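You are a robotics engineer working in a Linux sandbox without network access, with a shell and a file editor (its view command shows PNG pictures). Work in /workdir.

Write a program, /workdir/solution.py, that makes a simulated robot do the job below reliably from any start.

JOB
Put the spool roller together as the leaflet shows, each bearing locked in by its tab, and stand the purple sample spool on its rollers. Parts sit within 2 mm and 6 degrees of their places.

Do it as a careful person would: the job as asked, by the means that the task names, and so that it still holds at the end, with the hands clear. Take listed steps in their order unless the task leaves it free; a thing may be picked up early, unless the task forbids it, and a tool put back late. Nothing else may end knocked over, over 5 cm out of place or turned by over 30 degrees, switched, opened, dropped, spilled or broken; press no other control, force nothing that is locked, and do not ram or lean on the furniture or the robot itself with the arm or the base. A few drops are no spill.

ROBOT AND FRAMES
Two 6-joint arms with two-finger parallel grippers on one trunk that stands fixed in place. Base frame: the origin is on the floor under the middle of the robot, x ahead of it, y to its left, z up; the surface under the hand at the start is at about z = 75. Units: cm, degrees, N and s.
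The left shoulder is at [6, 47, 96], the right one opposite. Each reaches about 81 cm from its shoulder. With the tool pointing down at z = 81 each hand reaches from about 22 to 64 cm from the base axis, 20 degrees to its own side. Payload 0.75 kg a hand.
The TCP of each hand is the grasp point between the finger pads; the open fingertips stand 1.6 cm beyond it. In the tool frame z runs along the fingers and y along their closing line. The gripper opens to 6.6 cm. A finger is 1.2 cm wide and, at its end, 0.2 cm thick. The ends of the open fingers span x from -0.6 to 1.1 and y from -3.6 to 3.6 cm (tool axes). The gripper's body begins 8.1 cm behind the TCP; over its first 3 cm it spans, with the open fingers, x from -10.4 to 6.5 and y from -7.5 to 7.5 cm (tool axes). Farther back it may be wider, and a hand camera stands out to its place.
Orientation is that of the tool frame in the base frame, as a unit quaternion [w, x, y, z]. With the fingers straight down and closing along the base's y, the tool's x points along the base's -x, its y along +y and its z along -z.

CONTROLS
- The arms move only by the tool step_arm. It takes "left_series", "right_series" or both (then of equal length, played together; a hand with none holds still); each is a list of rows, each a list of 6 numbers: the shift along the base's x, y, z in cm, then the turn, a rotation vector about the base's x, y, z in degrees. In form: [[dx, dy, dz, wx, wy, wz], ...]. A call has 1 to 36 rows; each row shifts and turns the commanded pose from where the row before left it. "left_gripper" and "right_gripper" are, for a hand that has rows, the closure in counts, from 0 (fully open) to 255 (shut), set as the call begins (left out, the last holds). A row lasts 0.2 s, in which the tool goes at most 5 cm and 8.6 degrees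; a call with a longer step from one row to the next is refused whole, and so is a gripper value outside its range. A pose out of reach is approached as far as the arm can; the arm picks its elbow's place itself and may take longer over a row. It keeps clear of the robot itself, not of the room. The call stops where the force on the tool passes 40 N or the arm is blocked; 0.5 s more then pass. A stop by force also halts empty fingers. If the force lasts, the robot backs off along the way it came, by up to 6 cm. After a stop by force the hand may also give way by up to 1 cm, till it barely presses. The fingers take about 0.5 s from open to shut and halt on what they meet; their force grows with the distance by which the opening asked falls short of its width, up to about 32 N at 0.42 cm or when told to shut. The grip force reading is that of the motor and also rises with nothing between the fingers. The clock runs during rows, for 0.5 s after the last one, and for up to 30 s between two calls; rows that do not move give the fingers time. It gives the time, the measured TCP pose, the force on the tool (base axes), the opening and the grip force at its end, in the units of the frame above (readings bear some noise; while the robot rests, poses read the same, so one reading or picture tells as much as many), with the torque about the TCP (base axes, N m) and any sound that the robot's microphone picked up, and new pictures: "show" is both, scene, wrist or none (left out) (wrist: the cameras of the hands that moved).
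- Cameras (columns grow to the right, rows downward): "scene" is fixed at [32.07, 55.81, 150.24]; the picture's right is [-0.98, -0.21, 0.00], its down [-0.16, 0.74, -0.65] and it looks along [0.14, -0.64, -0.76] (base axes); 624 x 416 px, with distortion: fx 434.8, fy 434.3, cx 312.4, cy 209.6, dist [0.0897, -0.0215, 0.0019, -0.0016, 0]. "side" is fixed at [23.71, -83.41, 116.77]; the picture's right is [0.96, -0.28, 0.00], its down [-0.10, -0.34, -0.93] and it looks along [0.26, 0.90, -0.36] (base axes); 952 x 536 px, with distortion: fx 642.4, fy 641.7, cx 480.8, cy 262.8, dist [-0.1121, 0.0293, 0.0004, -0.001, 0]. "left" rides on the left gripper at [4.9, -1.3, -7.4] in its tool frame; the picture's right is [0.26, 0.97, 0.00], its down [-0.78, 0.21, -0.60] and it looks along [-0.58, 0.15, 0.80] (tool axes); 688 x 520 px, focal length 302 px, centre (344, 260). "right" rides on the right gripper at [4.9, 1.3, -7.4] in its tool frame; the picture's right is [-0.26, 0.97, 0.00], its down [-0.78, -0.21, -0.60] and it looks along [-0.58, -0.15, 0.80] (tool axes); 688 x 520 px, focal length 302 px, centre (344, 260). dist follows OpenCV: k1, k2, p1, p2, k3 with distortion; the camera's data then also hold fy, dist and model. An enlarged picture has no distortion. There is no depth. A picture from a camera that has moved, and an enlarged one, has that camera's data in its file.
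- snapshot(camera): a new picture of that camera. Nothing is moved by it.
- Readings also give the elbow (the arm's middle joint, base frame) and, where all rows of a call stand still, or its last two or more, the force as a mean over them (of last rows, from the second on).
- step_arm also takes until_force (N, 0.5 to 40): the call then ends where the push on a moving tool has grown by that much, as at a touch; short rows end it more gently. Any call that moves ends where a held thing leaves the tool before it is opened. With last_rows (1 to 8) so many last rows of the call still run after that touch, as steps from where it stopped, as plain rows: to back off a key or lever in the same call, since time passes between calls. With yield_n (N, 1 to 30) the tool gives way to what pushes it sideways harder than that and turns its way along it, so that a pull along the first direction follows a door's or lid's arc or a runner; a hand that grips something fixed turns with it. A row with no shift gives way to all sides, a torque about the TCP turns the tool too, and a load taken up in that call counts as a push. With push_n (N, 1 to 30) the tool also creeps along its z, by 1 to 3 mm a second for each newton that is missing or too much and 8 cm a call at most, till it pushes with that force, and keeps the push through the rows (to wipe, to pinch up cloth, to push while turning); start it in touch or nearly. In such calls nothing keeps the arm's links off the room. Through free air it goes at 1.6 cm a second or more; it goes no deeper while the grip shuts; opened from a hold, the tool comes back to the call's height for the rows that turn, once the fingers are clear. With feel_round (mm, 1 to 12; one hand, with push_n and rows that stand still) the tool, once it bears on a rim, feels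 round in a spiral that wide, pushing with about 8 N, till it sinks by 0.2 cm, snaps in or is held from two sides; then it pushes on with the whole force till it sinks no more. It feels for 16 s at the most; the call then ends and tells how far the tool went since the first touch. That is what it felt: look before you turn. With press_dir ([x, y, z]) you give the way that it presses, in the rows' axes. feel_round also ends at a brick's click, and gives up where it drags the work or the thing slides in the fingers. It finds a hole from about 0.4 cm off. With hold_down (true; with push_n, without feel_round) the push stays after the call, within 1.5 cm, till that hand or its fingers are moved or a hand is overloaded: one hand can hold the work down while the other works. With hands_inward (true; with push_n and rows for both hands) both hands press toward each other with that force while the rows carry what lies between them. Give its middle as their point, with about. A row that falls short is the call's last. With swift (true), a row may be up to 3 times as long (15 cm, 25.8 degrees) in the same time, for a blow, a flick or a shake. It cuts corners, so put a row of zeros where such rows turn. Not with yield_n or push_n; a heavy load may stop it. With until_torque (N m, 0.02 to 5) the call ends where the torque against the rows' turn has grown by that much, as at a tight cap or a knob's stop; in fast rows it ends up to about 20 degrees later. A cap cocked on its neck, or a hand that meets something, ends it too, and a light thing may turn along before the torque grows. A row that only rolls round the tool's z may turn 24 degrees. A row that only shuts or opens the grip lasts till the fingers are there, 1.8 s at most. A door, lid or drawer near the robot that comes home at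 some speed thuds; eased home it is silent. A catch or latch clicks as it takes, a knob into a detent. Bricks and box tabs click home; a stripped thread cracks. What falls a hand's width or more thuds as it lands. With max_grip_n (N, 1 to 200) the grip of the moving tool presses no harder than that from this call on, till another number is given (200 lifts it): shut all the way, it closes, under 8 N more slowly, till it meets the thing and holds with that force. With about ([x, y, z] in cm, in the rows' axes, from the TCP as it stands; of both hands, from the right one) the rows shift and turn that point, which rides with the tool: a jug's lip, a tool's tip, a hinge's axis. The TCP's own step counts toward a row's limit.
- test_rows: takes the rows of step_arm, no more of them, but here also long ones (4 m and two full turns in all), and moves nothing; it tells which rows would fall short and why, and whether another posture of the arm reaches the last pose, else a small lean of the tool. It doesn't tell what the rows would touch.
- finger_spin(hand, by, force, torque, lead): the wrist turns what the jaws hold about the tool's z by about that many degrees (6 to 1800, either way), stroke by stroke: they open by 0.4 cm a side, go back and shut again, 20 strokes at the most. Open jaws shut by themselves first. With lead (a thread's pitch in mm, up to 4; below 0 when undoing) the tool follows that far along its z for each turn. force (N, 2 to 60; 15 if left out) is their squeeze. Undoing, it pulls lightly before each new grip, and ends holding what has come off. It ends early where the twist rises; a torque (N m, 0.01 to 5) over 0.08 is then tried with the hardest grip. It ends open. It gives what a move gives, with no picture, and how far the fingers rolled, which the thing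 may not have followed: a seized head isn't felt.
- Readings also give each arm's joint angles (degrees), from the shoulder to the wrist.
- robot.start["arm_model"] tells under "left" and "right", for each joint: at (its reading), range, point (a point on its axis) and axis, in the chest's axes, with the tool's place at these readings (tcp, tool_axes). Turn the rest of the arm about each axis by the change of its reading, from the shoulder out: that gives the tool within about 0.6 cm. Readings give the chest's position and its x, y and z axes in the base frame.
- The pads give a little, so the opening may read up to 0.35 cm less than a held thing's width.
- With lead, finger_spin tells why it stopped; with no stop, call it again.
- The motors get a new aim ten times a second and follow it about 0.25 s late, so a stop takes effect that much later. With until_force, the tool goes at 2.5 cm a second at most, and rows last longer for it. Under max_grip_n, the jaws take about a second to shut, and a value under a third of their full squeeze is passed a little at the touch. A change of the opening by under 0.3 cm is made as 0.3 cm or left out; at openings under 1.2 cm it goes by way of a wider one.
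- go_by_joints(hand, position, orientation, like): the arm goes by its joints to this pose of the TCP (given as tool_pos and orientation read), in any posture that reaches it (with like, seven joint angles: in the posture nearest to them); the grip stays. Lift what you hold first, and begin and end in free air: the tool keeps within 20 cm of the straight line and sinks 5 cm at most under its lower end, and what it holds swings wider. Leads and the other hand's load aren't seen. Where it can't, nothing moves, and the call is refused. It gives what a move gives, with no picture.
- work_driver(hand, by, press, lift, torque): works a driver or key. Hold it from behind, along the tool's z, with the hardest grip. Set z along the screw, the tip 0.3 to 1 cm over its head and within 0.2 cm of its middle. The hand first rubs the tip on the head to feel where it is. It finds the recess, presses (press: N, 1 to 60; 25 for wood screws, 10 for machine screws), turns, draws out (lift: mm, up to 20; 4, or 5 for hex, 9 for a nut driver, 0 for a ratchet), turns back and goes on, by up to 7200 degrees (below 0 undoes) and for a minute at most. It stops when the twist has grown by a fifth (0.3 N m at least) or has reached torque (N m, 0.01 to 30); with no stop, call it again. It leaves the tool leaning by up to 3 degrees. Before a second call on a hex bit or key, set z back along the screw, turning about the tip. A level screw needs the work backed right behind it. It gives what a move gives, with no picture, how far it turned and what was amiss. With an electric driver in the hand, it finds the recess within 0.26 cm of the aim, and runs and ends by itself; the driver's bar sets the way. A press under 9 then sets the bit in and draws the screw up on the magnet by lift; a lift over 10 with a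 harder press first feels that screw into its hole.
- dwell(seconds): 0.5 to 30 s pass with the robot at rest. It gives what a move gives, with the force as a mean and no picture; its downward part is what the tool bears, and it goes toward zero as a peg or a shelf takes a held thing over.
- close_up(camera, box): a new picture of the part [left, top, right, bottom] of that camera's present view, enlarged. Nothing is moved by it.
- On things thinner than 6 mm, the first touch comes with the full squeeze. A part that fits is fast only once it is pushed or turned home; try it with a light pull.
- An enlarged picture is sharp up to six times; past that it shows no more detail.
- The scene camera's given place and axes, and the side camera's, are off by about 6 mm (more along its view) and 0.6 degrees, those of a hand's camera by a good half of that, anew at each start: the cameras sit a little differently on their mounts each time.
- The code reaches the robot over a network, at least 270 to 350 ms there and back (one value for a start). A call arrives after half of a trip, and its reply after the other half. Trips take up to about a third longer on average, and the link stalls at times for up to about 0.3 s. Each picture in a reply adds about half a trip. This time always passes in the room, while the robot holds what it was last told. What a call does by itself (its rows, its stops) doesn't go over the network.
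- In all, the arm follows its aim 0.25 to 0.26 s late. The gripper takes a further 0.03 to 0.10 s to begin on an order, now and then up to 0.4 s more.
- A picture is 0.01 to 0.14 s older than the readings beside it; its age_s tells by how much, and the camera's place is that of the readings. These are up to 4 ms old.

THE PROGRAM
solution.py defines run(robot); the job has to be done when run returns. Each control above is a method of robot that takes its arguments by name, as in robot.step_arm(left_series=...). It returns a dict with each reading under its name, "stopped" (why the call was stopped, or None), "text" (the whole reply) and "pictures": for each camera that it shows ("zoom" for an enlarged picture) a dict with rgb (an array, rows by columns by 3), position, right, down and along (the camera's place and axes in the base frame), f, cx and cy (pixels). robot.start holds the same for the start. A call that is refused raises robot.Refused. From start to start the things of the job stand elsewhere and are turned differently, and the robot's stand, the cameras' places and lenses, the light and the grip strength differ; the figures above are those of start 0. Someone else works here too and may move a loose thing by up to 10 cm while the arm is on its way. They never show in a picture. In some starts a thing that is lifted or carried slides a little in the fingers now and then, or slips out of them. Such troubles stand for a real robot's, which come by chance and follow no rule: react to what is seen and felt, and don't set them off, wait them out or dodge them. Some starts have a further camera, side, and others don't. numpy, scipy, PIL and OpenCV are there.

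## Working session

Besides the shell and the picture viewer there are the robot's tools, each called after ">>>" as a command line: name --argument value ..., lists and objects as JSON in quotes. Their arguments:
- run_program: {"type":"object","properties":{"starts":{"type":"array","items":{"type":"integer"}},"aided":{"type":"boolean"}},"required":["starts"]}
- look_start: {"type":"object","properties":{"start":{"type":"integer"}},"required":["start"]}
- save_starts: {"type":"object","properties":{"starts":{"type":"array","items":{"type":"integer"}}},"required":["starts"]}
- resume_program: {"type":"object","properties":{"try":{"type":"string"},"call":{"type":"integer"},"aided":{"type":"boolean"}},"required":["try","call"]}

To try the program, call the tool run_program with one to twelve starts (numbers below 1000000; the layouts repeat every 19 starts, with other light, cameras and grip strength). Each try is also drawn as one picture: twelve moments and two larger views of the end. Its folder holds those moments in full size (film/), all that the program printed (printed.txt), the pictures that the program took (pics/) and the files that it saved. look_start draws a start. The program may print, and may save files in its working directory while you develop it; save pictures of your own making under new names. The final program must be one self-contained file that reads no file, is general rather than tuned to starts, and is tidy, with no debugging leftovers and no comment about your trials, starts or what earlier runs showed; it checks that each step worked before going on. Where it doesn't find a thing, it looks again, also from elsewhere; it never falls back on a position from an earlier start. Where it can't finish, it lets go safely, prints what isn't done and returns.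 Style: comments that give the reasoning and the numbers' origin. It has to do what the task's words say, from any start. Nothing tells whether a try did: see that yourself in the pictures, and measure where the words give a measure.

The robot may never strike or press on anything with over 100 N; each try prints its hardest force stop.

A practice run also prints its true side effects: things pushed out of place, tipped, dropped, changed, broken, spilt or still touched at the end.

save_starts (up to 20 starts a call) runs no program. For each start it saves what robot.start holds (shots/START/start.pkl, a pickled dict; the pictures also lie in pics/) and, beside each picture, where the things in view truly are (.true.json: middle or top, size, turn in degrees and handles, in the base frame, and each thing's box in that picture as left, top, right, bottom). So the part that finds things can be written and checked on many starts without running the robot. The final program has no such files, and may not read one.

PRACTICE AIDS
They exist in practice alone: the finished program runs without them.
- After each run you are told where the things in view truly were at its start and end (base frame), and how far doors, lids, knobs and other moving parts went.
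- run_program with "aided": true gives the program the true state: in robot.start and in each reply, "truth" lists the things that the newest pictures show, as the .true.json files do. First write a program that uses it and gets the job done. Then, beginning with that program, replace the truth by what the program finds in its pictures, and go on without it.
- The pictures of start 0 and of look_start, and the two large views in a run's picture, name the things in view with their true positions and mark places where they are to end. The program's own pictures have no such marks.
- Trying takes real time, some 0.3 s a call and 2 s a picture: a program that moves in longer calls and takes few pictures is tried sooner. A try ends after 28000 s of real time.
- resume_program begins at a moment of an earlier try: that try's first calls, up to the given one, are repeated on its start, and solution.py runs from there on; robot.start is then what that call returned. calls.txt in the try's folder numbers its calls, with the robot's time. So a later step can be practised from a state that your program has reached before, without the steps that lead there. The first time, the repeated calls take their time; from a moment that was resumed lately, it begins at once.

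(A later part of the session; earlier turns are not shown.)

```bash
cd /workdir/dev; cat src/10_geo.py src/30_arm.py
```

```text
"""Put the spool roller together as the leaflet shows, and stand the sample spool on its rollers.

The parts fit with less than a millimetre of play, while the arms' readings are off by several
millimetres and degrees and their joints are soft. So the program
  1. calibrates both arms against the two side frames, as the hand cameras see them,
  2. finds each part by laying the edges of its model on enlarged pictures,
  3. chooses arm and grasp by reach and clearance, and relays a part that no one grasp serves,
  4. measures the part in the fingers and its place just before they meet, and feels the rest,
  5. checks the part in a picture before it goes on, and takes a failed step up again.

Units are cm, degrees and N. A pose is a 4 x 4 matrix, in the robot's axes unless said otherwise;
"base" always means the roller's base plate. A nudge is a shift and a rotation vector: six numbers.
"""
import collections
import contextlib
import copy
import functools
import itertools
import math

import cv2
import numpy as np
from scipy.ndimage import gaussian_filter1d
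from scipy.spatial import ConvexHull

# -------------------------------------------------------------------------------------------- Poses

X, Y, UP = np.eye(3)
RAD = math.pi / 180


def rot(vector):
    """The rotation matrix of a rotation vector."""
    return cv2.Rodrigues(np.asarray(vector, float) * RAD)[0]


def rotvec(R):
    """The rotation vector of a rotation matrix."""
    return cv2.Rodrigues(np.ascontiguousarray(R))[0].ravel() / RAD


def pose(turn=(0, 0, 0), at=(0, 0, 0)):
    """A pose from a rotation (matrix or vector) and a place."""
    T = np.eye(4)
    T[:3, :3] = turn if np.ndim(turn) == 2 else rot(turn)
    T[:3, 3] = at
    return T


def inv(T):
    return pose(T[:3, :3].T, -T[:3, :3].T @ T[:3, 3])


def carry(T, points):
    """Points given in the axes of T, in the outer axes."""
    return np.asarray(points) @ T[:3, :3].T + T[:3, 3]


def nudge(T, step):
    """T shifted by step[:3] and turned in place by step[3:], both along the outer axes."""
    return pose(rot(step[3:]) @ T[:3, :3], T[:3, 3] + step[:3])


def apart(T, T0):
    """The nudge that takes T0 to T."""
    return np.concatenate([T[:3, 3] - T0[:3, 3], rotvec(T[:3, :3] @ T0[:3, :3].T)])


def shifted(T, by):
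    return pose(T[:3, :3], T[:3, 3] + by)


def back_off(T, by):
    """A tool pose drawn back along the fingers."""
    return T @ pose(at=(0, 0, -by))


def about(pivot, turn):
    """The motion that turns about a point."""
    return pose(turn, pivot) @ pose(at=np.negative(pivot))


def level(T, z):
    """T set upright at that height, with its heading kept."""
    return pose((0, 0, math.atan2(T[1, 0], T[0, 0]) / RAD), (*T[:2, 3], z))


def unit(v):
    return v / (np.linalg.norm(v, axis=-1, keepdims=True) + 1e-12)


def norm(v):
    return float(np.linalg.norm(v))


def angle(a, b):
    return math.acos(np.clip(unit(a) @ unit(b), -1, 1)) / RAD


def spread(sigmas, T=None, pivot=None):
    """The covariance of a nudge of T, from deviations along and about the axes of pivot."""
    cov = np.diag(np.square(sigmas, dtype=float))
    if T is None:
        return cov
    pivot = T if pivot is None else pivot
    A = np.kron(np.eye(2), pivot[:3, :3])
    A[:3, 3:] = np.cross(pivot[:3, :3].T, T[:3, 3] - pivot[:3, 3]).T * RAD
    return A @ cov @ A.T


def blurred(info, cov):
    """What is left of an information matrix once an error of covariance cov is added."""
    return info - info @ np.linalg.solve(info + np.linalg.inv(cov), info)


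def fuse(expected, cov, seen, info):
    """Weigh a pose seen against one expected; gives the result and their misfit in deviations."""
    miss = apart(seen, expected)
    step = np.linalg.solve(np.linalg.inv(cov) + info, info @ miss)
    return nudge(expected, step), math.sqrt(max(0.0, miss @ blurred(info, cov) @ miss))


# --------------------------------------------------------------------------------------------- Arms
# Joints are in the order waist, shoulder, elbow, forearm roll, wrist pitch, wrist roll.

# From the robot's arm model: the links' lengths, and the upper arm's slant at zero.
UPPER_ARM, FOREARM, HAND, ELBOW_BEND = 30.594, 30.0, 20.0, 11.31
# The joints' working ranges: those of the arm model or less, so that there is room to correct.
JOINTS_FROM, JOINTS_TO = np.array([-60, -60, 0, -110, 18, -168]), np.array([130, 67, 160, 110, 121, 168])
# The tool pointing straight down.
DOWN = np.diag([-1.0, 1.0, -1.0])
# The widest gap, and the middle of the pads, which lies off the TCP (see FINGER).
OPEN, PAD_X = 6.6, 0.35
PAD = np.array([PAD_X, 0, 1.2])
# The hand cameras' pictures, in pixels.
VIEW, FOCAL = np.array([688, 520]), 302.3
# The servos' gains of this type of arm in N m/rad, turned into N cm a degree.
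STIFFNESS = np.array([43, 265, 227, 78, 37, 10.4]) * 100 * RAD
# Measured as the gap between aims and readings: how far an aim must lead before friction lets the
# joint follow, and how far each joint sags when the upper arm, the forearm, the tool's z or its x is level.
DEAD_BAND = np.array([0.2, 0.72, 0.43, 0.1, 0.1, 0.3])
WEIGHT = np.array([[0, 0, 0, 0], [1.0, 0.46, 0.09, 0], [0, 0.62, 0, 0],
                   [0, 0, 0.63, 0], [0, 0, 0.52, 0], [0, 0, 0, -0.23]])
MOST_ROWS = 36


class Stopped(Exception):
    """A move ended early."""


def play(orders, gap=None):
    """Send joint aims, a row each, to one arm or to both: orders is {arm: aims}."""
    rows = {arm: arm.rows(aims) for arm, aims in orders.items()}
    grips = {} if gap is None else {arm.name + '_gripper': round(255 * (1 - min(gap, OPEN) / OPEN)) for arm in orders}
    first = next(iter(orders))
    for i in range(0, len(rows[first]), MOST_ROWS):
        reply = first.robot.step_arm(**{arm.name + '_series': rows[arm][i:i + MOST_ROWS] for arm in orders}, **grips)
        for arm, aims in orders.items():
            arm.read(reply)
            arm.aim = aims[:i + MOST_ROWS][-1]
        if reply['stopped']:
            for arm in orders:
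                arm.take_aim()
            raise Stopped(reply['stopped'])
        # Friction alone shows as up to 15 N, and no step here needs more than 10 N besides.
        if max(norm(arm.force) for arm in orders) > 28:
            raise Stopped('the hand presses on something')


class Arm:
    """One arm, moved in true poses: its readings are corrected by what its camera has seen.

    q are the joint angles as read, aim those that the robot steers for. The force reading drowns
    in friction, so a touch is told by where the hand gets to, and a force is made by aiming beyond.
    """

    def __init__(self, robot, name):
        self.robot, self.name = robot, name
        self.side = 1 if name == 'left' else -1
        self.shoulder = np.array([6.0, 47.0 * self.side, 96.0])
        self.signs = np.array([-self.side, 1, 1, -self.side, 1, -self.side])
        self.read(robot.start)
        # way tells on which side of its dead band each aim lies; sag is what WEIGHT leaves unexplained.
        self.aim, self.way = self.q.copy(), np.zeros(6)
        self.sag, self.empty_sag = np.zeros(6), np.zeros(6)
        self.held, self.hold, self.grasp = None, None, None
        self.drawn_mount = inv(self.read_pose) @ camera_pose(robot.start['pictures'][name])
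        self.set_errors(np.zeros(18))

    def set_errors(self, errors):
        """Offsets of the six joints, of the arm's foot (a nudge) and of the camera on its mount (a nudge)."""
        self.errors = errors
        self.foot = nudge(pose(at=self.shoulder), errors[6:12]) @ pose(at=-self.shoulder)
        self.mount = nudge(self.drawn_mount, errors[12:])

    def links(self, q):
        """The tool's pose by the drawing, with each joint's axis and a point on it."""
        a = q * self.signs
        turned = rot((0, 0, a[0]))
        forearm = turned @ rot((0, a[1] + a[2], 0))
        rolled = forearm @ rot((0, 0, a[3]))
        R = rolled @ rot((0, a[4], 0)) @ rot((0, 0, a[5]))
        elbow = self.shoulder + UPPER_ARM * (turned @ rot((0, a[1] + ELBOW_BEND, 0)))[:, 2]
        wrist = elbow + FOREARM * forearm[:, 2]
        axes = np.array([UP, turned[:, 1], turned[:, 1], forearm[:, 2], rolled[:, 1], R[:, 2]])
        points = np.array([self.shoulder, self.shoulder, elbow, wrist, wrist, wrist])
        return pose(R, wrist + HAND * R[:, 2]), axes * self.signs[:, None], points

    def solve(self, T, least_bend=0.0):
        """The joint angles (elbow up) of a pose by the drawing; the arm stretches out if it is too far."""
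        x, y, z = T[:3, 3] - HAND * T[:3, 2] - self.shoulder
        cos = (x * x + y * y + z * z - UPPER_ARM ** 2 - FOREARM ** 2) / (2 * UPPER_ARM * FOREARM)
        bend = max(least_bend * RAD, math.acos(min(1.0, max(-1.0, cos))))
        heading = math.atan2(y, x)
        rise = math.atan2(math.hypot(x, y), z) - math.atan2(FOREARM * math.sin(bend),
                                                            UPPER_ARM + FOREARM * math.cos(bend))
        M = (rot((0, 0, heading / RAD)) @ rot((0, (rise + bend) / RAD, 0))).T @ T[:3, :3]
        q = np.array([heading, rise, bend, math.atan2(M[1, 2], M[0, 2]),
                      math.acos(min(1.0, max(-1.0, M[2, 2]))), math.atan2(M[2, 1], -M[2, 0])])
        return q / RAD * self.signs + [0, -ELBOW_BEND, ELBOW_BEND, 0, 0, 0]

    def tool_at(self, q):
        """The tool's true pose at these readings."""
        return self.foot @ self.links(q + self.errors[:6])[0]

    def joints_for(self, T):
        """The readings at a true pose. The robot follows no aim with a straighter elbow than 18 degrees."""
        return self.solve(inv(self.foot) @ T, 18) - self.errors[:6]

    def room(self, T):
        """By how many degrees the joints keep inside their working ranges at this pose."""
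        q = self.joints_for(T)
        stretch = norm(T[:3, 3] - HAND * T[:3, 2] - carry(self.foot, self.shoulder))
        # At those 18 degrees the wrist is 59.8 cm out, and a centimetre less is worth 6 degrees or more.
        return min(np.min(q - JOINTS_FROM), np.min(JOINTS_TO - q), 6 * (59.8 - stretch))

    @property
    def tool(self):
        return self.tool_at(self.q)

    def read(self, reply):
        w, *v = reply[self.name + '_orientation']
        turn = unit(np.array(v)) * 2 * math.atan2(norm(v), w) / RAD
        self.read_pose = pose(turn, reply[self.name + '_tool_pos'])
        # The pose is given more finely than the joint angles are.
        self.q = self.solve(self.read_pose)
        self.gap = reply[self.name + '_finger_gap']
        self.force = np.array(reply[self.name + '_contact_force'])
        self.reply = reply

    def rows(self, aims):
        """The rows of step_arm that lead from the present aim through these."""
        poses = [self.links(q)[0] for q in [self.aim, *aims]]
        return [apart(b, a).tolist() for a, b in zip(poses, poses[1:])]

    def take_aim(self):
        """Give the arm its own pose as its aim, so that the aim is known again."""
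        self.aim, self.way = self.q.copy(), np.zeros(6)
        with contextlib.suppress(self.robot.Refused):
            self.read(self.robot.go_by_joints(hand=self.name, position=list(self.reply[self.name + '_tool_pos']),
                                              orientation=list(self.reply[self.name + '_orientation'])))

    def droop(self, q):
        """How far the aims must lead the joints to carry the arm's weight."""
        T, axes, points = self.links(q)
        levers = np.array([unit(points[2] - points[1]), unit(points[3] - points[2]), T[:3, 2], T[:3, 0]])
        return self.sag + (axes * (WEIGHT @ np.cross(levers, UP))).sum(1)

    def take_up_slack(self, way, aim):
        """The aim, moved across each joint's dead band to the side that the joint is to go."""
        before, self.way = self.way, np.clip(way, -1, 1)
        return aim + DEAD_BAND * (self.way - before)

    def pressing(self, T, force, rows=3):
        """Aims that lead to T and beyond it by as much as makes the soft joints push with that force."""
        q = self.joints_for(T)
        _, axes, points = self.links(q)
        bend = np.cross(axes, carry(T, PAD) - points) @ force / STIFFNESS
        start = self.take_up_slack((q - self.q) / 0.1 + bend / DEAD_BAND, self.aim)
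        goal = q + self.droop(q) + bend + DEAD_BAND * self.way
        return [start + (goal - start) * i / rows for i in range(rows + 1)]

    def press(self, force):
        """Push with that force from where the hand is."""
        play({self: self.pressing(self.tool, force)})

    def follow(self, path, speed=2.5, rest=2, learn=0.25, gap=None):
        """Move through joint angles at most speed cm a row, rest some rows, and learn that share of the sag."""
        aims, before, last = [], self.q, self.aim
        for q in path:
            ready = self.take_up_slack((q - before) / 0.1, last)
            if not aims and speed <= 1.5:
                # Else the joints would set off one by one, and the hand stray by up to 4 mm.
                aims, last = [ready], ready
            goal = q + self.droop(q) + DEAD_BAND * self.way
            step = apart(self.links(goal)[0], self.links(last)[0])
            # A row may turn by 8.6 degrees; 6.5 leave room for the bow of a way by the joints.
            n = math.ceil(max(norm(step[:3]) / speed, np.abs(goal - last).max() / (2.4 * speed),
                              norm(step[3:]) / 6.5, 1e-6))
            aims += [last + (goal - last) * (i + 1) / n for i in range(n)]
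            start, before, last = before, q, goal
        play({self: aims + [last] * rest}, gap)
        slack = self.aim - self.q - self.droop(self.q)
        # Friction and load together keep no joint more than 2 degrees from its aim.
        if learn and np.abs(slack).max() > 4:
            self.take_aim()
            raise Stopped(f'the {self.name} arm is held back')
        moved = np.abs(self.q - start) > 0.12
        expected = np.where(moved, DEAD_BAND * np.sign(self.q - start), np.clip(slack, -DEAD_BAND, DEAD_BAND))
        self.sag += (slack - expected) * learn

    def line(self, T, start=None):
        """Joint angles along the straight way to T, at most 2 cm and 5 degrees apart."""
        start = self.tool if start is None else start
        step = apart(T, start)
        n = math.ceil(max(norm(step[:3]) / 2.0, norm(step[3:]) / 5, 1e-6))
        return [self.joints_for(nudge(start, step * (i + 1) / n)) for i in range(n)]

    def move(self, T, **options):
        """Go straight to T through free air."""
        self.follow(self.line(T), **options)

    def glide(self, *poses, speed=0.25):
        """Move slowly through these poses, on a way where the tool may touch something."""
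        path = [q for a, b in zip((self.tool, *poses), poses) for q in self.line(b, a)]
        self.follow(path, speed, rest=1, learn=0)

    def settle(self, T, point=PAD):
        """Correct until a point of the tool is where it would be at T; the joints scatter by 1 mm."""
        for _ in range(3):
            if norm((carry(self.tool, point) - carry(T, point)) * [1, 1, 0.6]) < 0.1:
                break
            self.follow([self.joints_for(T)], rest=1)

    def grip(self, gap):
        """Set the fingers; four rows at rest cover their delay and their half second of travel."""
        play({self: [self.aim] * 4}, gap)

    def take_up(self, thing, grasp, hold):
        """Note that the hand has a thing, at the pose hold in the tool's axes."""
        self.held, self.grasp, self.hold, self.empty_sag = thing, grasp, hold, self.sag.copy()

    def unload(self):
        """Forget the sag that came from the held thing's weight; the small parts cause none to speak of."""
        if self.held.kind in (BASE, SPOOL):
            self.sag = self.empty_sag.copy()

    def put_off(self):
        """Note that the hand bears its thing no more."""
        self.unload()
        self.held.T, self.held = self.tool @ self.hold, None

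    def fingers(self, T=None, gap=None):
        """The fingers as (shape, pose), with the tool at T."""
        T, gap = self.tool if T is None else T, self.gap if gap is None else gap
        return [(shape, T @ pose(at=(0, side * gap / 2, 0))) for side, shape in FINGERS.items()]

    def bulk(self, T):
        """The gripper's body and the forearm as (shape, pose), with the tool at T."""
        _, axes, points = self.links(self.joints_for(T) + self.errors[:6])
        along = unit(points[3] - points[2])
        forearm = self.foot @ pose(np.array([np.cross(axes[2], along), axes[2], along]).T, points[2])
        return [(PALM, T), (FOREARM_BODY, forearm)]

    def load(self, T):
        return [(self.held.shape, T @ self.hold)] if self.held else []

    def body(self, T, gap):
        return self.fingers(T, gap) + self.bulk(T) + self.load(T)

    def sight(self, point, turn, tilt):
        """A way up from point: tilt off the vertical, and turned inward from the way to the shoulder."""
        x, y, _ = self.shoulder - point
        return rot((0, 0, math.atan2(y, x) / RAD + self.side * turn)) @ rot((0, tilt, 0)) @ UP

    def picture(self, point, radius):
        """A picture of that radius round a point; it is sharp up to a sixfold enlargement."""
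        x, y, z = carry(inv(self.tool @ self.mount), point)
        z = max(z, 1.0)
        half = VIEW / 2 * np.clip(radius * FOCAL / z / (VIEW[1] / 2), 1 / 6, 1)
        middle = np.clip(VIEW / 2 + np.array([x, y]) * FOCAL / z, half, VIEW - half)
        reply = self.robot.close_up(camera=self.name, box=[round(v) for v in (*(middle - half), *(middle + half))])
        raw, = reply['pictures'].values()
        # The arm creeps a little between calls; the camera's given place tells how far.
        self.q = self.solve(camera_pose(raw) @ inv(self.drawn_mount))
        return Picture(raw, self.tool @ self.mount, self.fingers() + self.load(self.tool))
```

```bash
cd /workdir/dev; cat src/40_vision.py src/50_kinds.py
```

```text
# ----------------------------------------------------------------------------------------- Pictures
# Thresholds on colours and on the quality of a fit lie between the values that pictures of the
# parts give and those of their surroundings.

# What a fit may change after a search, whose steps are 12 degrees: all, or only what a floor leaves free.
LOOSE = spread([0.5, 0.5, 0.4, 6, 6, 6])
RESTING = spread([0.5, 0.5, 0.1, 0.1, 0.1, 6])
# The hues of frames, guide, tabs and spool in degrees, wide enough for the cameras' colour casts.
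ORANGE, GREEN, BLUE, PURPLE = (4, 32), (100, 155), (205, 247), (247, 305)
# The share of a model's edge points that a true fit lays on edges; a chance fit stays under 0.6.
SURE = 0.7


def camera_pose(raw):
    return pose(rotvec(np.array([raw['right'], raw['down'], raw['along']], float).T), raw['position'])


class View:
    """What a hand camera sees from a pose; f and centre are those of the picture, in pixels."""

    def __init__(self, camera, f=FOCAL, centre=VIEW / 2):
        self.camera, self.f, self.centre = camera, f, centre

    def project(self, points):
        p = carry(inv(self.camera), points)
        return p[..., :2] / np.maximum(p[..., 2:], 0.1) * self.f + self.centre

    def rays(self, pixels):
        flat = (np.asarray(pixels) - self.centre) / self.f
        return np.concatenate([flat, np.ones(flat.shape[:-1] + (1,))], -1) @ self.camera[:3, :3].T

    def on_level(self, pixels, z):
        """Where the rays of these pixels meet that height."""
        rays = self.rays(pixels)
        return self.camera[:3, 3] + rays * (z - self.camera[2, 3]) / np.minimum(rays[..., 2:], -1e-3)

    def scale(self, point):
        """Pixels a centimetre at that place."""
        return self.f / max(1.0, (point - self.camera[:3, 3]) @ self.camera[:3, 2])

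    def hidden(self, points, others):
        """Which points lie behind one of the others, a list of (shape, pose)."""
        hidden = np.zeros(len(points), bool)
        for shape, T in others:
            back = inv(T)
            hidden |= shape.hides(carry(back, self.camera[:3, 3]), carry(back, points))
        return hidden

    def outline(self, shape, T, others=(), most=2000):
        """The edge points in view, their pixels and the edges' normals in the picture."""
        points, tangents, outward = (a[::1 + len(a) // most] for a in shape.edges(carry(inv(T), self.camera[:3, 3])))
        # An edge is tested for hiding 0.3 mm outside the body, so that it does not hide itself.
        outside, ahead, points = (carry(T, p) for p in (points + 0.03 * outward, points + 1e-3 * tangents, points))
        pixels = self.project(points)
        along = self.project(ahead) - pixels
        # An edge that points at the camera has no direction to speak of.
        seen = np.linalg.norm(along, axis=1) > 0.25e-3 * self.scale(carry(T, shape.centre))
        seen &= (pixels > 3).all(1) & (pixels < VIEW - 4).all(1)
        seen[seen] = ~self.hidden(outside[seen], [(shape, T), *others])
        return points[seen], pixels[seen], unit(along[seen])[:, ::-1] * [-1, 1]

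    def in_view(self, shape, T, others):
        """The share of the shape's outline that is in the picture and not hidden by others."""
        points, _, outward = shape.edges(carry(inv(T), self.camera[:3, 3]))
        points = carry(T, (points + 0.03 * outward)[::3])
        points = points[~self.hidden(points, [(shape, T)])]
        pixels = self.project(points)
        share = np.mean((pixels > 3).all(1) & (pixels < VIEW - 4).all(1) & ~self.hidden(points, others))
        # Seen edge on, a bearing is a mirror between two lines; its face shows well from 25 degrees on.
        return share * min(1.0, self.facing(shape, T) / 0.42)

    def facing(self, shape, T):
        """The sine of the angle under which the shape's face is seen; 1 if it shows well from all sides."""
        return 1.0 if shape.face is None else abs(T[:3, :3] @ shape.face @ unit(T[:3, 3] - self.camera[:3, 3]))


class Picture(View):
    """A hand camera's picture, with the camera's true pose and the fingers in front of it."""

    def __init__(self, raw, camera, fingers):
        super().__init__(camera, raw['f'], np.array([raw['cx'], raw['cy']]))
        self.rgb, self.fingers = raw['rgb'], fingers
        # The root evens out the contrast of edges on dark and on bright things.
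        self.image = np.sqrt(self.rgb.astype(np.float32) + 4)

    def steps(self, pixels, normals, reach, kind):
        """Places and strengths of the colour steps along each normal, within reach pixels."""
        offsets = np.arange(-reach, reach + 1.0)
        lines = pixels[:, None] + offsets[:, None] * normals[:, None] - 0.5
        # Three lines side by side average out the grain, which is left with slopes under 0.07.
        along = (normals[:, ::-1] * [1, -1])[:, None]
        profile = sum(cv2.remap(self.image, (lines + k * along).astype(np.float32), None, cv2.INTER_LINEAR,
                                borderMode=cv2.BORDER_REPLICATE) for k in (-1.7, 0, 1.7)) / 3
        slope = np.linalg.norm(gaussian_filter1d(profile, 1.0, axis=1, order=1, mode='nearest'), axis=2)
        left, middle, right = slope[:, :-2], slope[:, 1:-1], slope[:, 2:]
        # A parabola through three slopes gives a step's place to a fraction of a pixel.
        exact = 0.5 * (left - right) / np.minimum(left - 2 * middle + right, -1e-6)
        peak = (middle > left) & (middle >= right) & (middle > 0.07)
        strengths = np.minimum(middle, 0.8) * peak
        if kind and kind.colour in (GREEN, BLUE):
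            # Where a small part's colour ends, it is the part's edge and not one behind it.
            inside = cv2.remap(self.colour(kind), lines.astype(np.float32), None, cv2.INTER_LINEAR)
            inside = np.pad(inside, ((0, 0), (2, 2)), 'edge')
            strengths *= 1 + 1.5 * np.abs(inside[:, 6:] - inside[:, :-6])
        return offsets[1:-1] + np.clip(exact, -0.5, 0.5), strengths

    def fit(self, shape, T, cov, others=(), reach=10.0, kind=None):
        """Lay the shape's edges on the picture's, with T and cov as what is known beforehand.

        Gives the pose, what the picture tells of it (an information matrix) and the share of
        the edge points that lie on an edge.
        """
        known, prior = T, np.linalg.inv(cov)
        info, share = np.zeros((6, 6)), 0.0
        # Each point takes the strongest step within a width that shrinks to the blur of an edge.
        for width in np.geomspace(reach, 1.2, 2 + round(2.5 * math.log(reach))):
            points, pixels, normals = self.outline(shape, T, others)
            if len(points) < 12:
                return T, np.zeros((6, 6)), 0.0
            # J: how far a nudge of the shape moves each point along its normal, in pixels.
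            p = carry(inv(self.camera), points)
            pull = np.c_[normals, -(normals * p[:, :2]).sum(1) / p[:, 2]] * self.f / p[:, 2:]
            pull = pull @ self.camera[:3, :3].T
            J = np.c_[pull, np.cross(points - T[:3, 3], pull) * RAD]
            places, strengths = self.steps(pixels, normals, int(2.5 * width) + 3, kind)
            off, step, rows = apart(T, known), np.zeros(6), np.arange(len(J))
            for _ in range(5):
                weights = strengths * np.exp(-0.5 * ((places - (J @ step)[:, None]) / width) ** 2)
                best = weights.argmax(1)
                weight, place = weights[rows, best] / width ** 2, places[rows, best]
                info = J.T @ (J * weight[:, None])
                step = np.linalg.solve(info + prior, J.T @ (weight * place) - prior @ off)
            T = nudge(T, step)
            share = np.mean((np.abs(place - J @ step) < 1.5) & (strengths[rows, best] > 0.1))
        return T, info, share

    @functools.lru_cache(8)
    def maps(self, kind, shrink):
        """How well the picture shows an edge in each of eight directions, and the kind's colour."""
        small = cv2.resize(self.image, None, fx=shrink, fy=shrink, interpolation=cv2.INTER_AREA)
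        dx, dy = (cv2.Sobel(small, cv2.CV_32F, a, 1 - a) / 8 for a in (1, 0))
        maps = []
        for turn in np.arange(8) * np.pi / 8:
            across = np.linalg.norm(dx * math.cos(turn) + dy * math.sin(turn), axis=2)
            along = np.linalg.norm(dx * math.sin(turn) - dy * math.cos(turn), axis=2)
            edge = np.clip((across - 1.2 * along) / 0.35, 0, 1)
            # Widened, as the poses searched are coarse; less the local mean, so that clutter scores nothing.
            maps.append(cv2.blur(cv2.dilate(edge, np.ones((3, 3))), (3, 3)) - 0.5 * cv2.blur(edge, (15, 15)))
        maps.append(cv2.resize(self.colour(kind), small.shape[1::-1], interpolation=cv2.INTER_AREA))
        return np.array(maps, np.float32)

    @functools.lru_cache(8)
    def colour(self, kind):
        """Where the picture has the colour of this kind of part, from 0 to 1."""
        smooth = cv2.blur(self.rgb, (3, 3))
        hue, saturation, value = cv2.split(cv2.cvtColor(smooth, cv2.COLOR_RGB2HSV_FULL).astype(np.float32))
        # Most of a picture is bench or tray, so its 85th percentile of brightness stands for the light.
        if kind.colour == 'black':
            return np.float32(value < 0.55 * np.percentile(value, 85))
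        if kind.colour == 'white':
            # The bench and the trays are yellowish, whatever the camera's colour cast.
            blue, bright = (smooth[..., 2] + 12.0) / (smooth[..., 1] + 12.0), value > 0.5 * np.percentile(value, 85)
            return np.float32(np.clip((blue - np.median(blue[bright])) / 0.05, 0, 1) * bright * (saturation < 90))
        if kind.colour == 'red':
            # A seal is so dark in the shade that only a lead of red over equal green and blue is left.
            red, green, blue = cv2.split(smooth.astype(np.float32))
            return np.clip((red - green - 1.5 * np.abs(green - blue) - 1) / (0.35 * red + 4), 0, 1)
        low, high = kind.colour
        hued = ((hue * 360 / 256 - low) % 360 < high - low) & (value > 20)
        if kind.colour == ORANGE:
            # The floor of the room is orange too, but paler; a frame is that pale only in bright glare.
            return np.float32(hued * np.clip((saturation - 150 + 0.7 * np.maximum(value - 175, 0)) / 40, 0, 1))
        # Glare pales a face, so a bright one needs less saturation.
        return np.float32(hued & (saturation > 110 - 0.25 * value))

    def spots(self, kind, T, others=()):
        """The pixels at which a part at T must show its colour; a face seen under 12 degrees shows none."""
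        points = carry(T, kind.spots if self.facing(kind.shape, T) > 0.2 else kind.spots[:0])
        pixels = self.project(points[~self.hidden(points, [*others] + [(kind.shape, T)] * kind.painted)])
        return pixels[((pixels > 0) & (pixels < VIEW - 1)).all(1)]

    def coloured(self, kind, T, others=(), unseen=0.0):
        """The share of those spots that have the colour, or unseen if they are hidden."""
        x, y = self.spots(kind, T, others).astype(int).T
        return self.colour(kind)[y, x].mean() if len(x) > 2 else unseen

    def spill(self, kind, T, others):
        """How much of a band 1.5 mm outside the part's silhouette has its colour too."""
        _, pixels, normals = self.outline(kind.shape, T, others, 300)
        width = max(3.0, 0.15 * self.scale(carry(T, kind.shape.centre)))
        band = np.vstack([pixels + width * normals, pixels - width * normals])
        band = band[((band > 0) & (band < VIEW - 1)).all(1)]
        alike = [(kind.shape, T), *self.fingers] + [body for body in others if body[0] is kind.shape]
        x, y = band[~self.hidden(self.camera[:3, 3] + 99 * self.rays(band), alike)].astype(int).T
        return self.colour(kind)[y, x].sum() / (len(x) + 1)

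    def steely(self, T, others):
        """Whether a bearing at T shows both steel rings: in green they are five times as bright as the seal."""
        face = 0.37 * np.sign(T[:3, 1] @ (self.camera[:3, 3] - T[:3, 3]))
        points = np.vstack([carry(T, lift('y', polygon(0, radius, 32), face)) for radius in (0.5, 0.76, 1.01)])
        x, y = np.clip(self.project(points), 0, VIEW - 1).astype(int).T
        inner, seal, outer = cv2.blur(self.rgb, (3, 3))[y, x, 1].reshape(3, -1) + 8.0
        seen = ~self.hidden(points, others).reshape(3, -1).any(0)
        return seen.any() and np.median((np.minimum(inner, outer) / seal)[seen]) > 2

    def merit(self, kind, fit, others):
        """How good a fit is: edges alone can't tell a face of a part from the whole of it."""
        T, _, share = fit
        return share + 0.3 * self.coloured(kind, T, others) - 0.5 * self.spill(kind, T, others)

    def search(self, kind, poses, reach, others=()):
        """These poses with scores, each shifted by up to reach cm to where edges and colour agree."""
        shape = kind.shape
        scale = self.scale(carry(poses[0], shape.centre))
        # Scales come in steps of a quarter, so that the maps of one serve several searches.
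        shrink = min(1.0, 1.25 ** round(math.log(kind.detail / scale, 1.25)))
        maps = self.maps(kind, shrink)
        r = math.ceil(reach * scale * shrink)
        limit = np.array(maps.shape[:0:-1]) - 1
        windows = np.lib.stride_tricks.sliding_window_view(np.pad(maps, ((0, 0), (r, r), (r, r))),
                                                           (2 * r + 1, 2 * r + 1), axis=(1, 2))
        found = []
        for T in poses:
            _, pixels, normals = self.outline(shape, T, others, 250)
            spots = self.spots(kind, T, others)
            if len(pixels) < 25:
                continue
            ways = np.round(np.arctan2(normals[:, 1], normals[:, 0]) / (np.pi / 8)).astype(int) % 8
            (x, y), (u, v) = (np.clip(p * shrink, 0, limit).astype(int).T for p in (pixels, spots))
            score = windows[ways, y, x].sum(0) / (len(x) + 8) + 0.5 * windows[8, v, u].sum(0) / (len(u) + 1)
            shift = (np.array(np.unravel_index(score.argmax(), score.shape)[::-1]) - r) / shrink
            middle = carry(T, shape.centre)
            found.append((score.max(), shifted(T, self.on_level(self.project(middle) + shift, middle[2]) - middle)))
        return sorted(found, key=lambda f: -f[0])

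    def candidates(self, kind):
        """The pixels at which such a part is likely: where its colour gathers."""
        height = TRAY_FLOOR + kind.height / 2
        scale = self.scale(self.on_level(self.centre, height))
        amount = cv2.GaussianBlur(self.colour(kind), (0, 0), min(25.0, 0.25 * kind.shape.radius * scale))
        pixels = []
        # The strongest first, and each blanks out a part's size round it; seals compete with many reddish specks.
        for _ in range(120):
            y, x = np.unravel_index(amount.argmax(), amount.shape)
            if amount[y, x] < kind.least_colour:
                break
            pixels.append(np.array([x, y]))
            size = kind.shape.radius * self.scale(self.on_level(pixels[-1], height))
            cv2.circle(amount, (int(x), int(y)), max(3, int(0.9 * size)), 0, -1)
        return pixels

    def best_fit(self, kind, starts, covs, others):
        """The best fit from several poses under each of covs; the first of those has the benefit of the doubt."""
        shape, fits = kind.shape, []
        for T, (rank, cov) in itertools.product(starts, enumerate(covs)):
            fit = self.fit(shape, T, cov, others, np.clip(0.3 * self.scale(carry(T, shape.centre)), 4, 14), kind)
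            fits.append((self.merit(kind, fit, others) - 0.05 * rank, fit))
        T, info, share = max(fits, key=lambda f: f[0])[1]
        # The model is good to 0.1 mm at best, and the size of a thing tells its distance only to 1 %.
        sight = np.r_[carry(T, shape.centre) - self.camera[:3, 3], 0, 0, 0]
        return T, blurred(info, spread([0.01] * 3 + [0.1] * 3) + np.outer(sight, sight) * 0.01 ** 2), share

    def match(self, kind, poses, reach, others, tries=4):
        """Search round these poses and fit the best few."""
        found = [T for _, T in self.search(kind, poses, reach, self.fingers)[:tries]]
        return self.best_fit(kind, found + poses[:1], (RESTING, LOOSE), others)

    def shows(self, kind, T, share, others, view):
        """Whether a fit is to be believed: by its edges, its colour and how much of the part is in view."""
        coloured, spill = self.coloured(kind, T, others), self.spill(kind, T, others)
        # Steel and the guide's glossy ring mirror what is round them and so lack some edges;
        # a colour that ends just at the outline makes up for that.
        clean = (kind in (BEARING, GUIDE) and coloured > 0.9
                 and (spill < 0.05 or (kind is BEARING and self.steely(T, others))))
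        # Tabs and guide are so plain that a wrong pose can fit inside them; their colour then spills over.
        return (share >= SURE - 0.08 * clean and self.in_view(kind.shape, T, others) >= view
                and coloured >= (0.25 if kind.painted else 0.45) and (kind.colour not in (GREEN, BLUE) or spill < 0.2))


# --------------------------------------------------------------------------- Parts and their grasps

class Kind:
    """A kind of part: its shape, its colour and the ways in which it can rest on a floor.

    Each of rests is a turn from upright, and the heading after which it looks the same. detail is
    the pixels a centimetre that a search needs to tell its edges apart. least_colour is how much
    of a patch of its size has its colour at the least.
    """

    def __init__(self, name, shape, rests, colour, detail, spots=None, least_colour=0.3):
        self.name, self.shape, self.colour, self.detail = name, shape, colour, detail
        self.least_colour, self.height = least_colour, shape.high[2] - shape.low[2]
        # The colour shows at spots on the surface or, if the part is all of that colour, throughout.
        grid = np.random.default_rng(0).uniform(shape.low, shape.high, (1000, 3))
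        self.inside = grid[shape.distance(grid) < -0.05][:60]
        self.painted = spots is not None
        self.spots = spots if self.painted else self.inside
        self.rests = []
        for turn, period in rests:
            points = carry(pose(turn), shape.skin)
            self.rests.append((pose(turn, -np.r_[(rot(turn) @ shape.centre)[:2], points[:, 2].min()]), period))

    def settled(self, T, floor):
        """The pose nearest to T in which the part rests on that floor."""
        up = T[:3, :3] @ min((rest[2, :3] for rest, _ in self.rests), key=lambda up: angle(up, T[2, :3]))
        T = about(carry(T, self.shape.centre), unit(np.cross(up, UP)) * angle(up, UP)) @ T
        return shifted(T, UP * (floor - carry(T, self.shape.points)[:, 2].min()))

    def overlaps(self, T, bodies):
        """Whether the part at T would share much of its room with one of the bodies."""
        return any(np.mean(shape.distance(carry(inv(U) @ T, self.inside)) < 0) > 0.3 for shape, U in bodies)

    def poses(self, place, step=12, rests=None):
        """The part at a place on a floor, at every step of heading, in so many of its ways to rest."""
        return [pose((0, 0, yaw), place) @ rest
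                for rest, period in self.rests[:rests] for yaw in np.arange(0, period, step)]


FRAME = Kind('frame', frame_shape(), [((0, 0, 0), 360), ((90, 0, 0), 360), ((-90, 0, 0), 360)], ORANGE, 7)
ROLLER = Kind('roller', roller_shape(), [((0, 0, 0), 180)], 'white', 9)
# Only the narrow seals of a bearing are red, and only the filament of the spool is purple.
BEARING = Kind('bearing', bearing_shape(), [((0, 0, 0), 180), ((90, 0, 0), 1)], 'red', 18,
               np.vstack([lift('y', polygon(0, 0.76, 16), y) for y in (-0.36, 0.36)]), 0.04)
SPOOL = Kind('spool', spool_shape(), [((0, 0, 0), 180), ((90, 0, 0), 1)], PURPLE, 5,
             np.vstack([lift('y', polygon(0, 5.75, 24), y) for y in (-1.4, 0, 1.4)]))
# A tab lies on its head and the end of its blade, the guide on its ring and its foot; hence the odd angles.
TAB = Kind('tab', tab_shape(), [((79.3, 0, 0), 360), ((0, 0, 0), 180), ((180, 0, 0), 180)], BLUE, 12)
GUIDE = Kind('guide', guide_shape(), [((0, 0, 0), 180), ((0, 90, 0), 360), ((84, 0, 0), 360)], GREEN, 12)
BASE = Kind('base', base_shape(), [((0, 0, 0), 360)], 'black', 6)
# The leaflet's list, with what is easiest to recognise first: known parts explain what hides the rest.
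PARTS = {FRAME: 2, SPOOL: 1, BASE: 1, TAB: 4, GUIDE: 1, ROLLER: 2, BEARING: 4}

# What is fixed on the two trays, as obstacles: (shape, x, y), from the holder of the tray's frame and with
# y toward its middle. Both have rails for a roller and holders for two bearings and two tabs, in mirror
# image; the left one has the guide's holder besides, the right one the spool's rails.
FRAME_HOLDER = holder_shape(5.25, 0.6, 0.3, 0.8)
TRAY, TRAY_Y = tray_shape(), 13.02
ON_BOTH = [(FRAME_HOLDER, 0, 0), (TRAY, 0, TRAY_Y), (rails_shape(0.85, 1.25, 3.5, 0.25), 6.2, 9.02),
           *[(holder_shape(0.8, 0.37, 0.3, 0.35), x, 6.02) for x in (0, -5)],
           *[(holder_shape(1.53, 0.18, 0.3, 0.8), x, 10.82) for x in (0, -5.5)]]
FIXTURES = [[(shape, pose(at=(x * side, y, 0))) for shape, x, y in ON_BOTH + [own]]
            for side, own in ((1, (holder_shape(0.57, 0.68, 0.28, 0.67), 0, 21.02)),
                              (-1, (rails_shape(2.35, 2.85, 3.0, 0.5), 0, 21.82)))]


def grasp_pose(point, closing, ahead, depth):
    """The tool's pose with the middle of its pads on point and its tips depth beyond that."""
    R = np.array([np.cross(closing, ahead), closing, ahead]).T
    return pose(R, point - R @ (PAD_X, 0, 1.6 - depth))


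# The tool's pose in the part's axes, the part's width there, the fingers' gap on the way in, and a cost.
# Costs only rank choices; 1 is about as bad as leaning the hand by 30 degrees.
Grasp = collections.namedtuple('Grasp', 'pose width gap cost')


def fan(point, closing, width, depth, leans, cost=0.0, slacks=(0.9, 0.5), ahead=-UP, flipped=0.0):
    """Grasps on one pair of faces that lean about the closing line, the camera on either side.

    The fingers open wider than the part by one of slacks; a narrow one is for tight places.
    """
    return [Grasp(grasp_pose(np.array(point), m * closing, rot(closing * lean) @ ahead, depth), width, width + slack,
                  cost + 1.5 * i + flipped * (m < 0))
            for lean in leans for m in (1, -1) for i, slack in enumerate(slacks)]


# Points and widths come from the shapes; depths keep the tips off the floor and off what the part goes into.
GRASPS = {
    # The base is twice as wide as the fingers open, so they go into its slots and take the rib between.
    BASE: (fan((0, 0, 1.0), Y, 6.06, 0.3, (0, -15, 15), 0, [0.54])
           + fan((0, 0, 1.15), Y, 6.06, 0.25, (-30, 30, -42, 42), 0, [0.54])),
    # By the plate between the rails; over plate and a rail; or, if it lies flat, by the end beyond a slot.
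    FRAME: (fan((0, 0, 4.4), Y, 1.13, 0.55, [0], 0, [1.2]) + fan((0, 0, 4.75), Y, 1.13, 0.45, (-12, 12), 0.5, [1.2])
            + [g for x in (-1.45, 1.45) for g in fan((x, 0.31, 4.5), Y, 1.76, 0.6, (-35, -20, 20, 35), 1.5, [1.2])]
            + [g for x in (-4.3, 4.3) for g in fan((x, 0, 4.7), X, 1.78, 0.35, (-45, 45), 6, [0.4])]),
    ROLLER: fan((0, 0, 0), X, 1.8, 0.45, (0, 12, 24, 36)),
    # By the outer half of the rim and from outside, so that the fingers clear the rails; the rest is for relays.
    BEARING: (fan((0, 0.5, 0), X, 2.2, 0.35, (-25, -32), flipped=5) + fan((0, 0.4, 0), X, 2.2, 0.25, (-45, -55), 2)
              + fan((0, 0, 0.5), Y, 0.7, 0.3, [0], 1) + fan((0, 0.15, 0), X, 2.2, 0.3, (-90, -75), 3)),
    # By the head's ends or its faces; one that lies in a tight place also by the head's top and ledge, or by the blade.
    TAB: (fan((0, 0, 3.1), X, 2.2, 0.35, (0, 15)) + fan((0, 0, 3.25), X, 2.2, 0.25, (30, 40, 50, 60))
          + fan((0, 0, 3.35), X, 2.2, 0.25, (75, 90, 105)) + fan((0, 0, 3.35), X, 2.2, 0.25, [116], 1, [0.9])
          + fan((0, 0, 3.0), Y, 1.2, 0.4, (0, 15, 30), 0.3)
          + [g for lean in (-35, -20, 0, 20, 35)
             for g in fan((0.3 * np.sign(lean), 0.17 + 0.5 * abs(math.sin(lean * RAD)), 3.0),
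                          UP, 1.2, 0, [lean], 2, [1.0], -Y)]
          + fan((0, 0, 1.8), X, 3.0, 0.2, (-15, 15), 3, ahead=-Y)
          + fan((0, 0, 1.8), X, 3.0, 0.05, (-30, 30, -45, 45), 3, ahead=-Y)),
    # By the ring's faces or its rim.
    GUIDE: fan((0, 0, 3.75), X, 1.0, 0.6, (0, 15, 30, 45)) + fan((0, 0, 3.6), Y, 2.0, 0.35, (0, 15, 30, 45), 1),
    # Across both flanges near the top, so that it hangs.
    SPOOL: fan((0, 0, 5.4), Y, 5.0, 0.9, (0, 15, 30, 42), 0, [1.6]),
}
# The turns that leave a part as it is; each grasp may be taken under any of them.
FLIPS = [np.eye(4), pose((0, 0, 180))]
SPINS = [pose((0, spin, 0)) @ flip for spin in range(-180, 180, 12) for flip in FLIPS]
TURNS = {BASE: FLIPS[:1], FRAME: FLIPS[:1], ROLLER: SPINS, BEARING: SPINS, TAB: FLIPS, GUIDE: FLIPS, SPOOL: FLIPS}


class Thing:
    """A part at pose T. Once it is built in, seat is its pose on the base. tried are the tool poses that took it."""

    def __init__(self, kind, T):
        self.kind, self.shape, self.T, self.seat = kind, kind.shape, T, None
        self.tried = []

    @property
    def centre(self):
        return carry(self.T, self.shape.centre)


def joined(kind, members):
    """Several (shape, pose) as a kind of their own, to be sought by the colour of kind."""
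    group = copy.copy(kind)
    group.shape = Group(members)
    group.spots = np.vstack([np.zeros((0, 3))] + [carry(T, kind.spots) for shape, T in members if shape is kind.shape])
    return group
```

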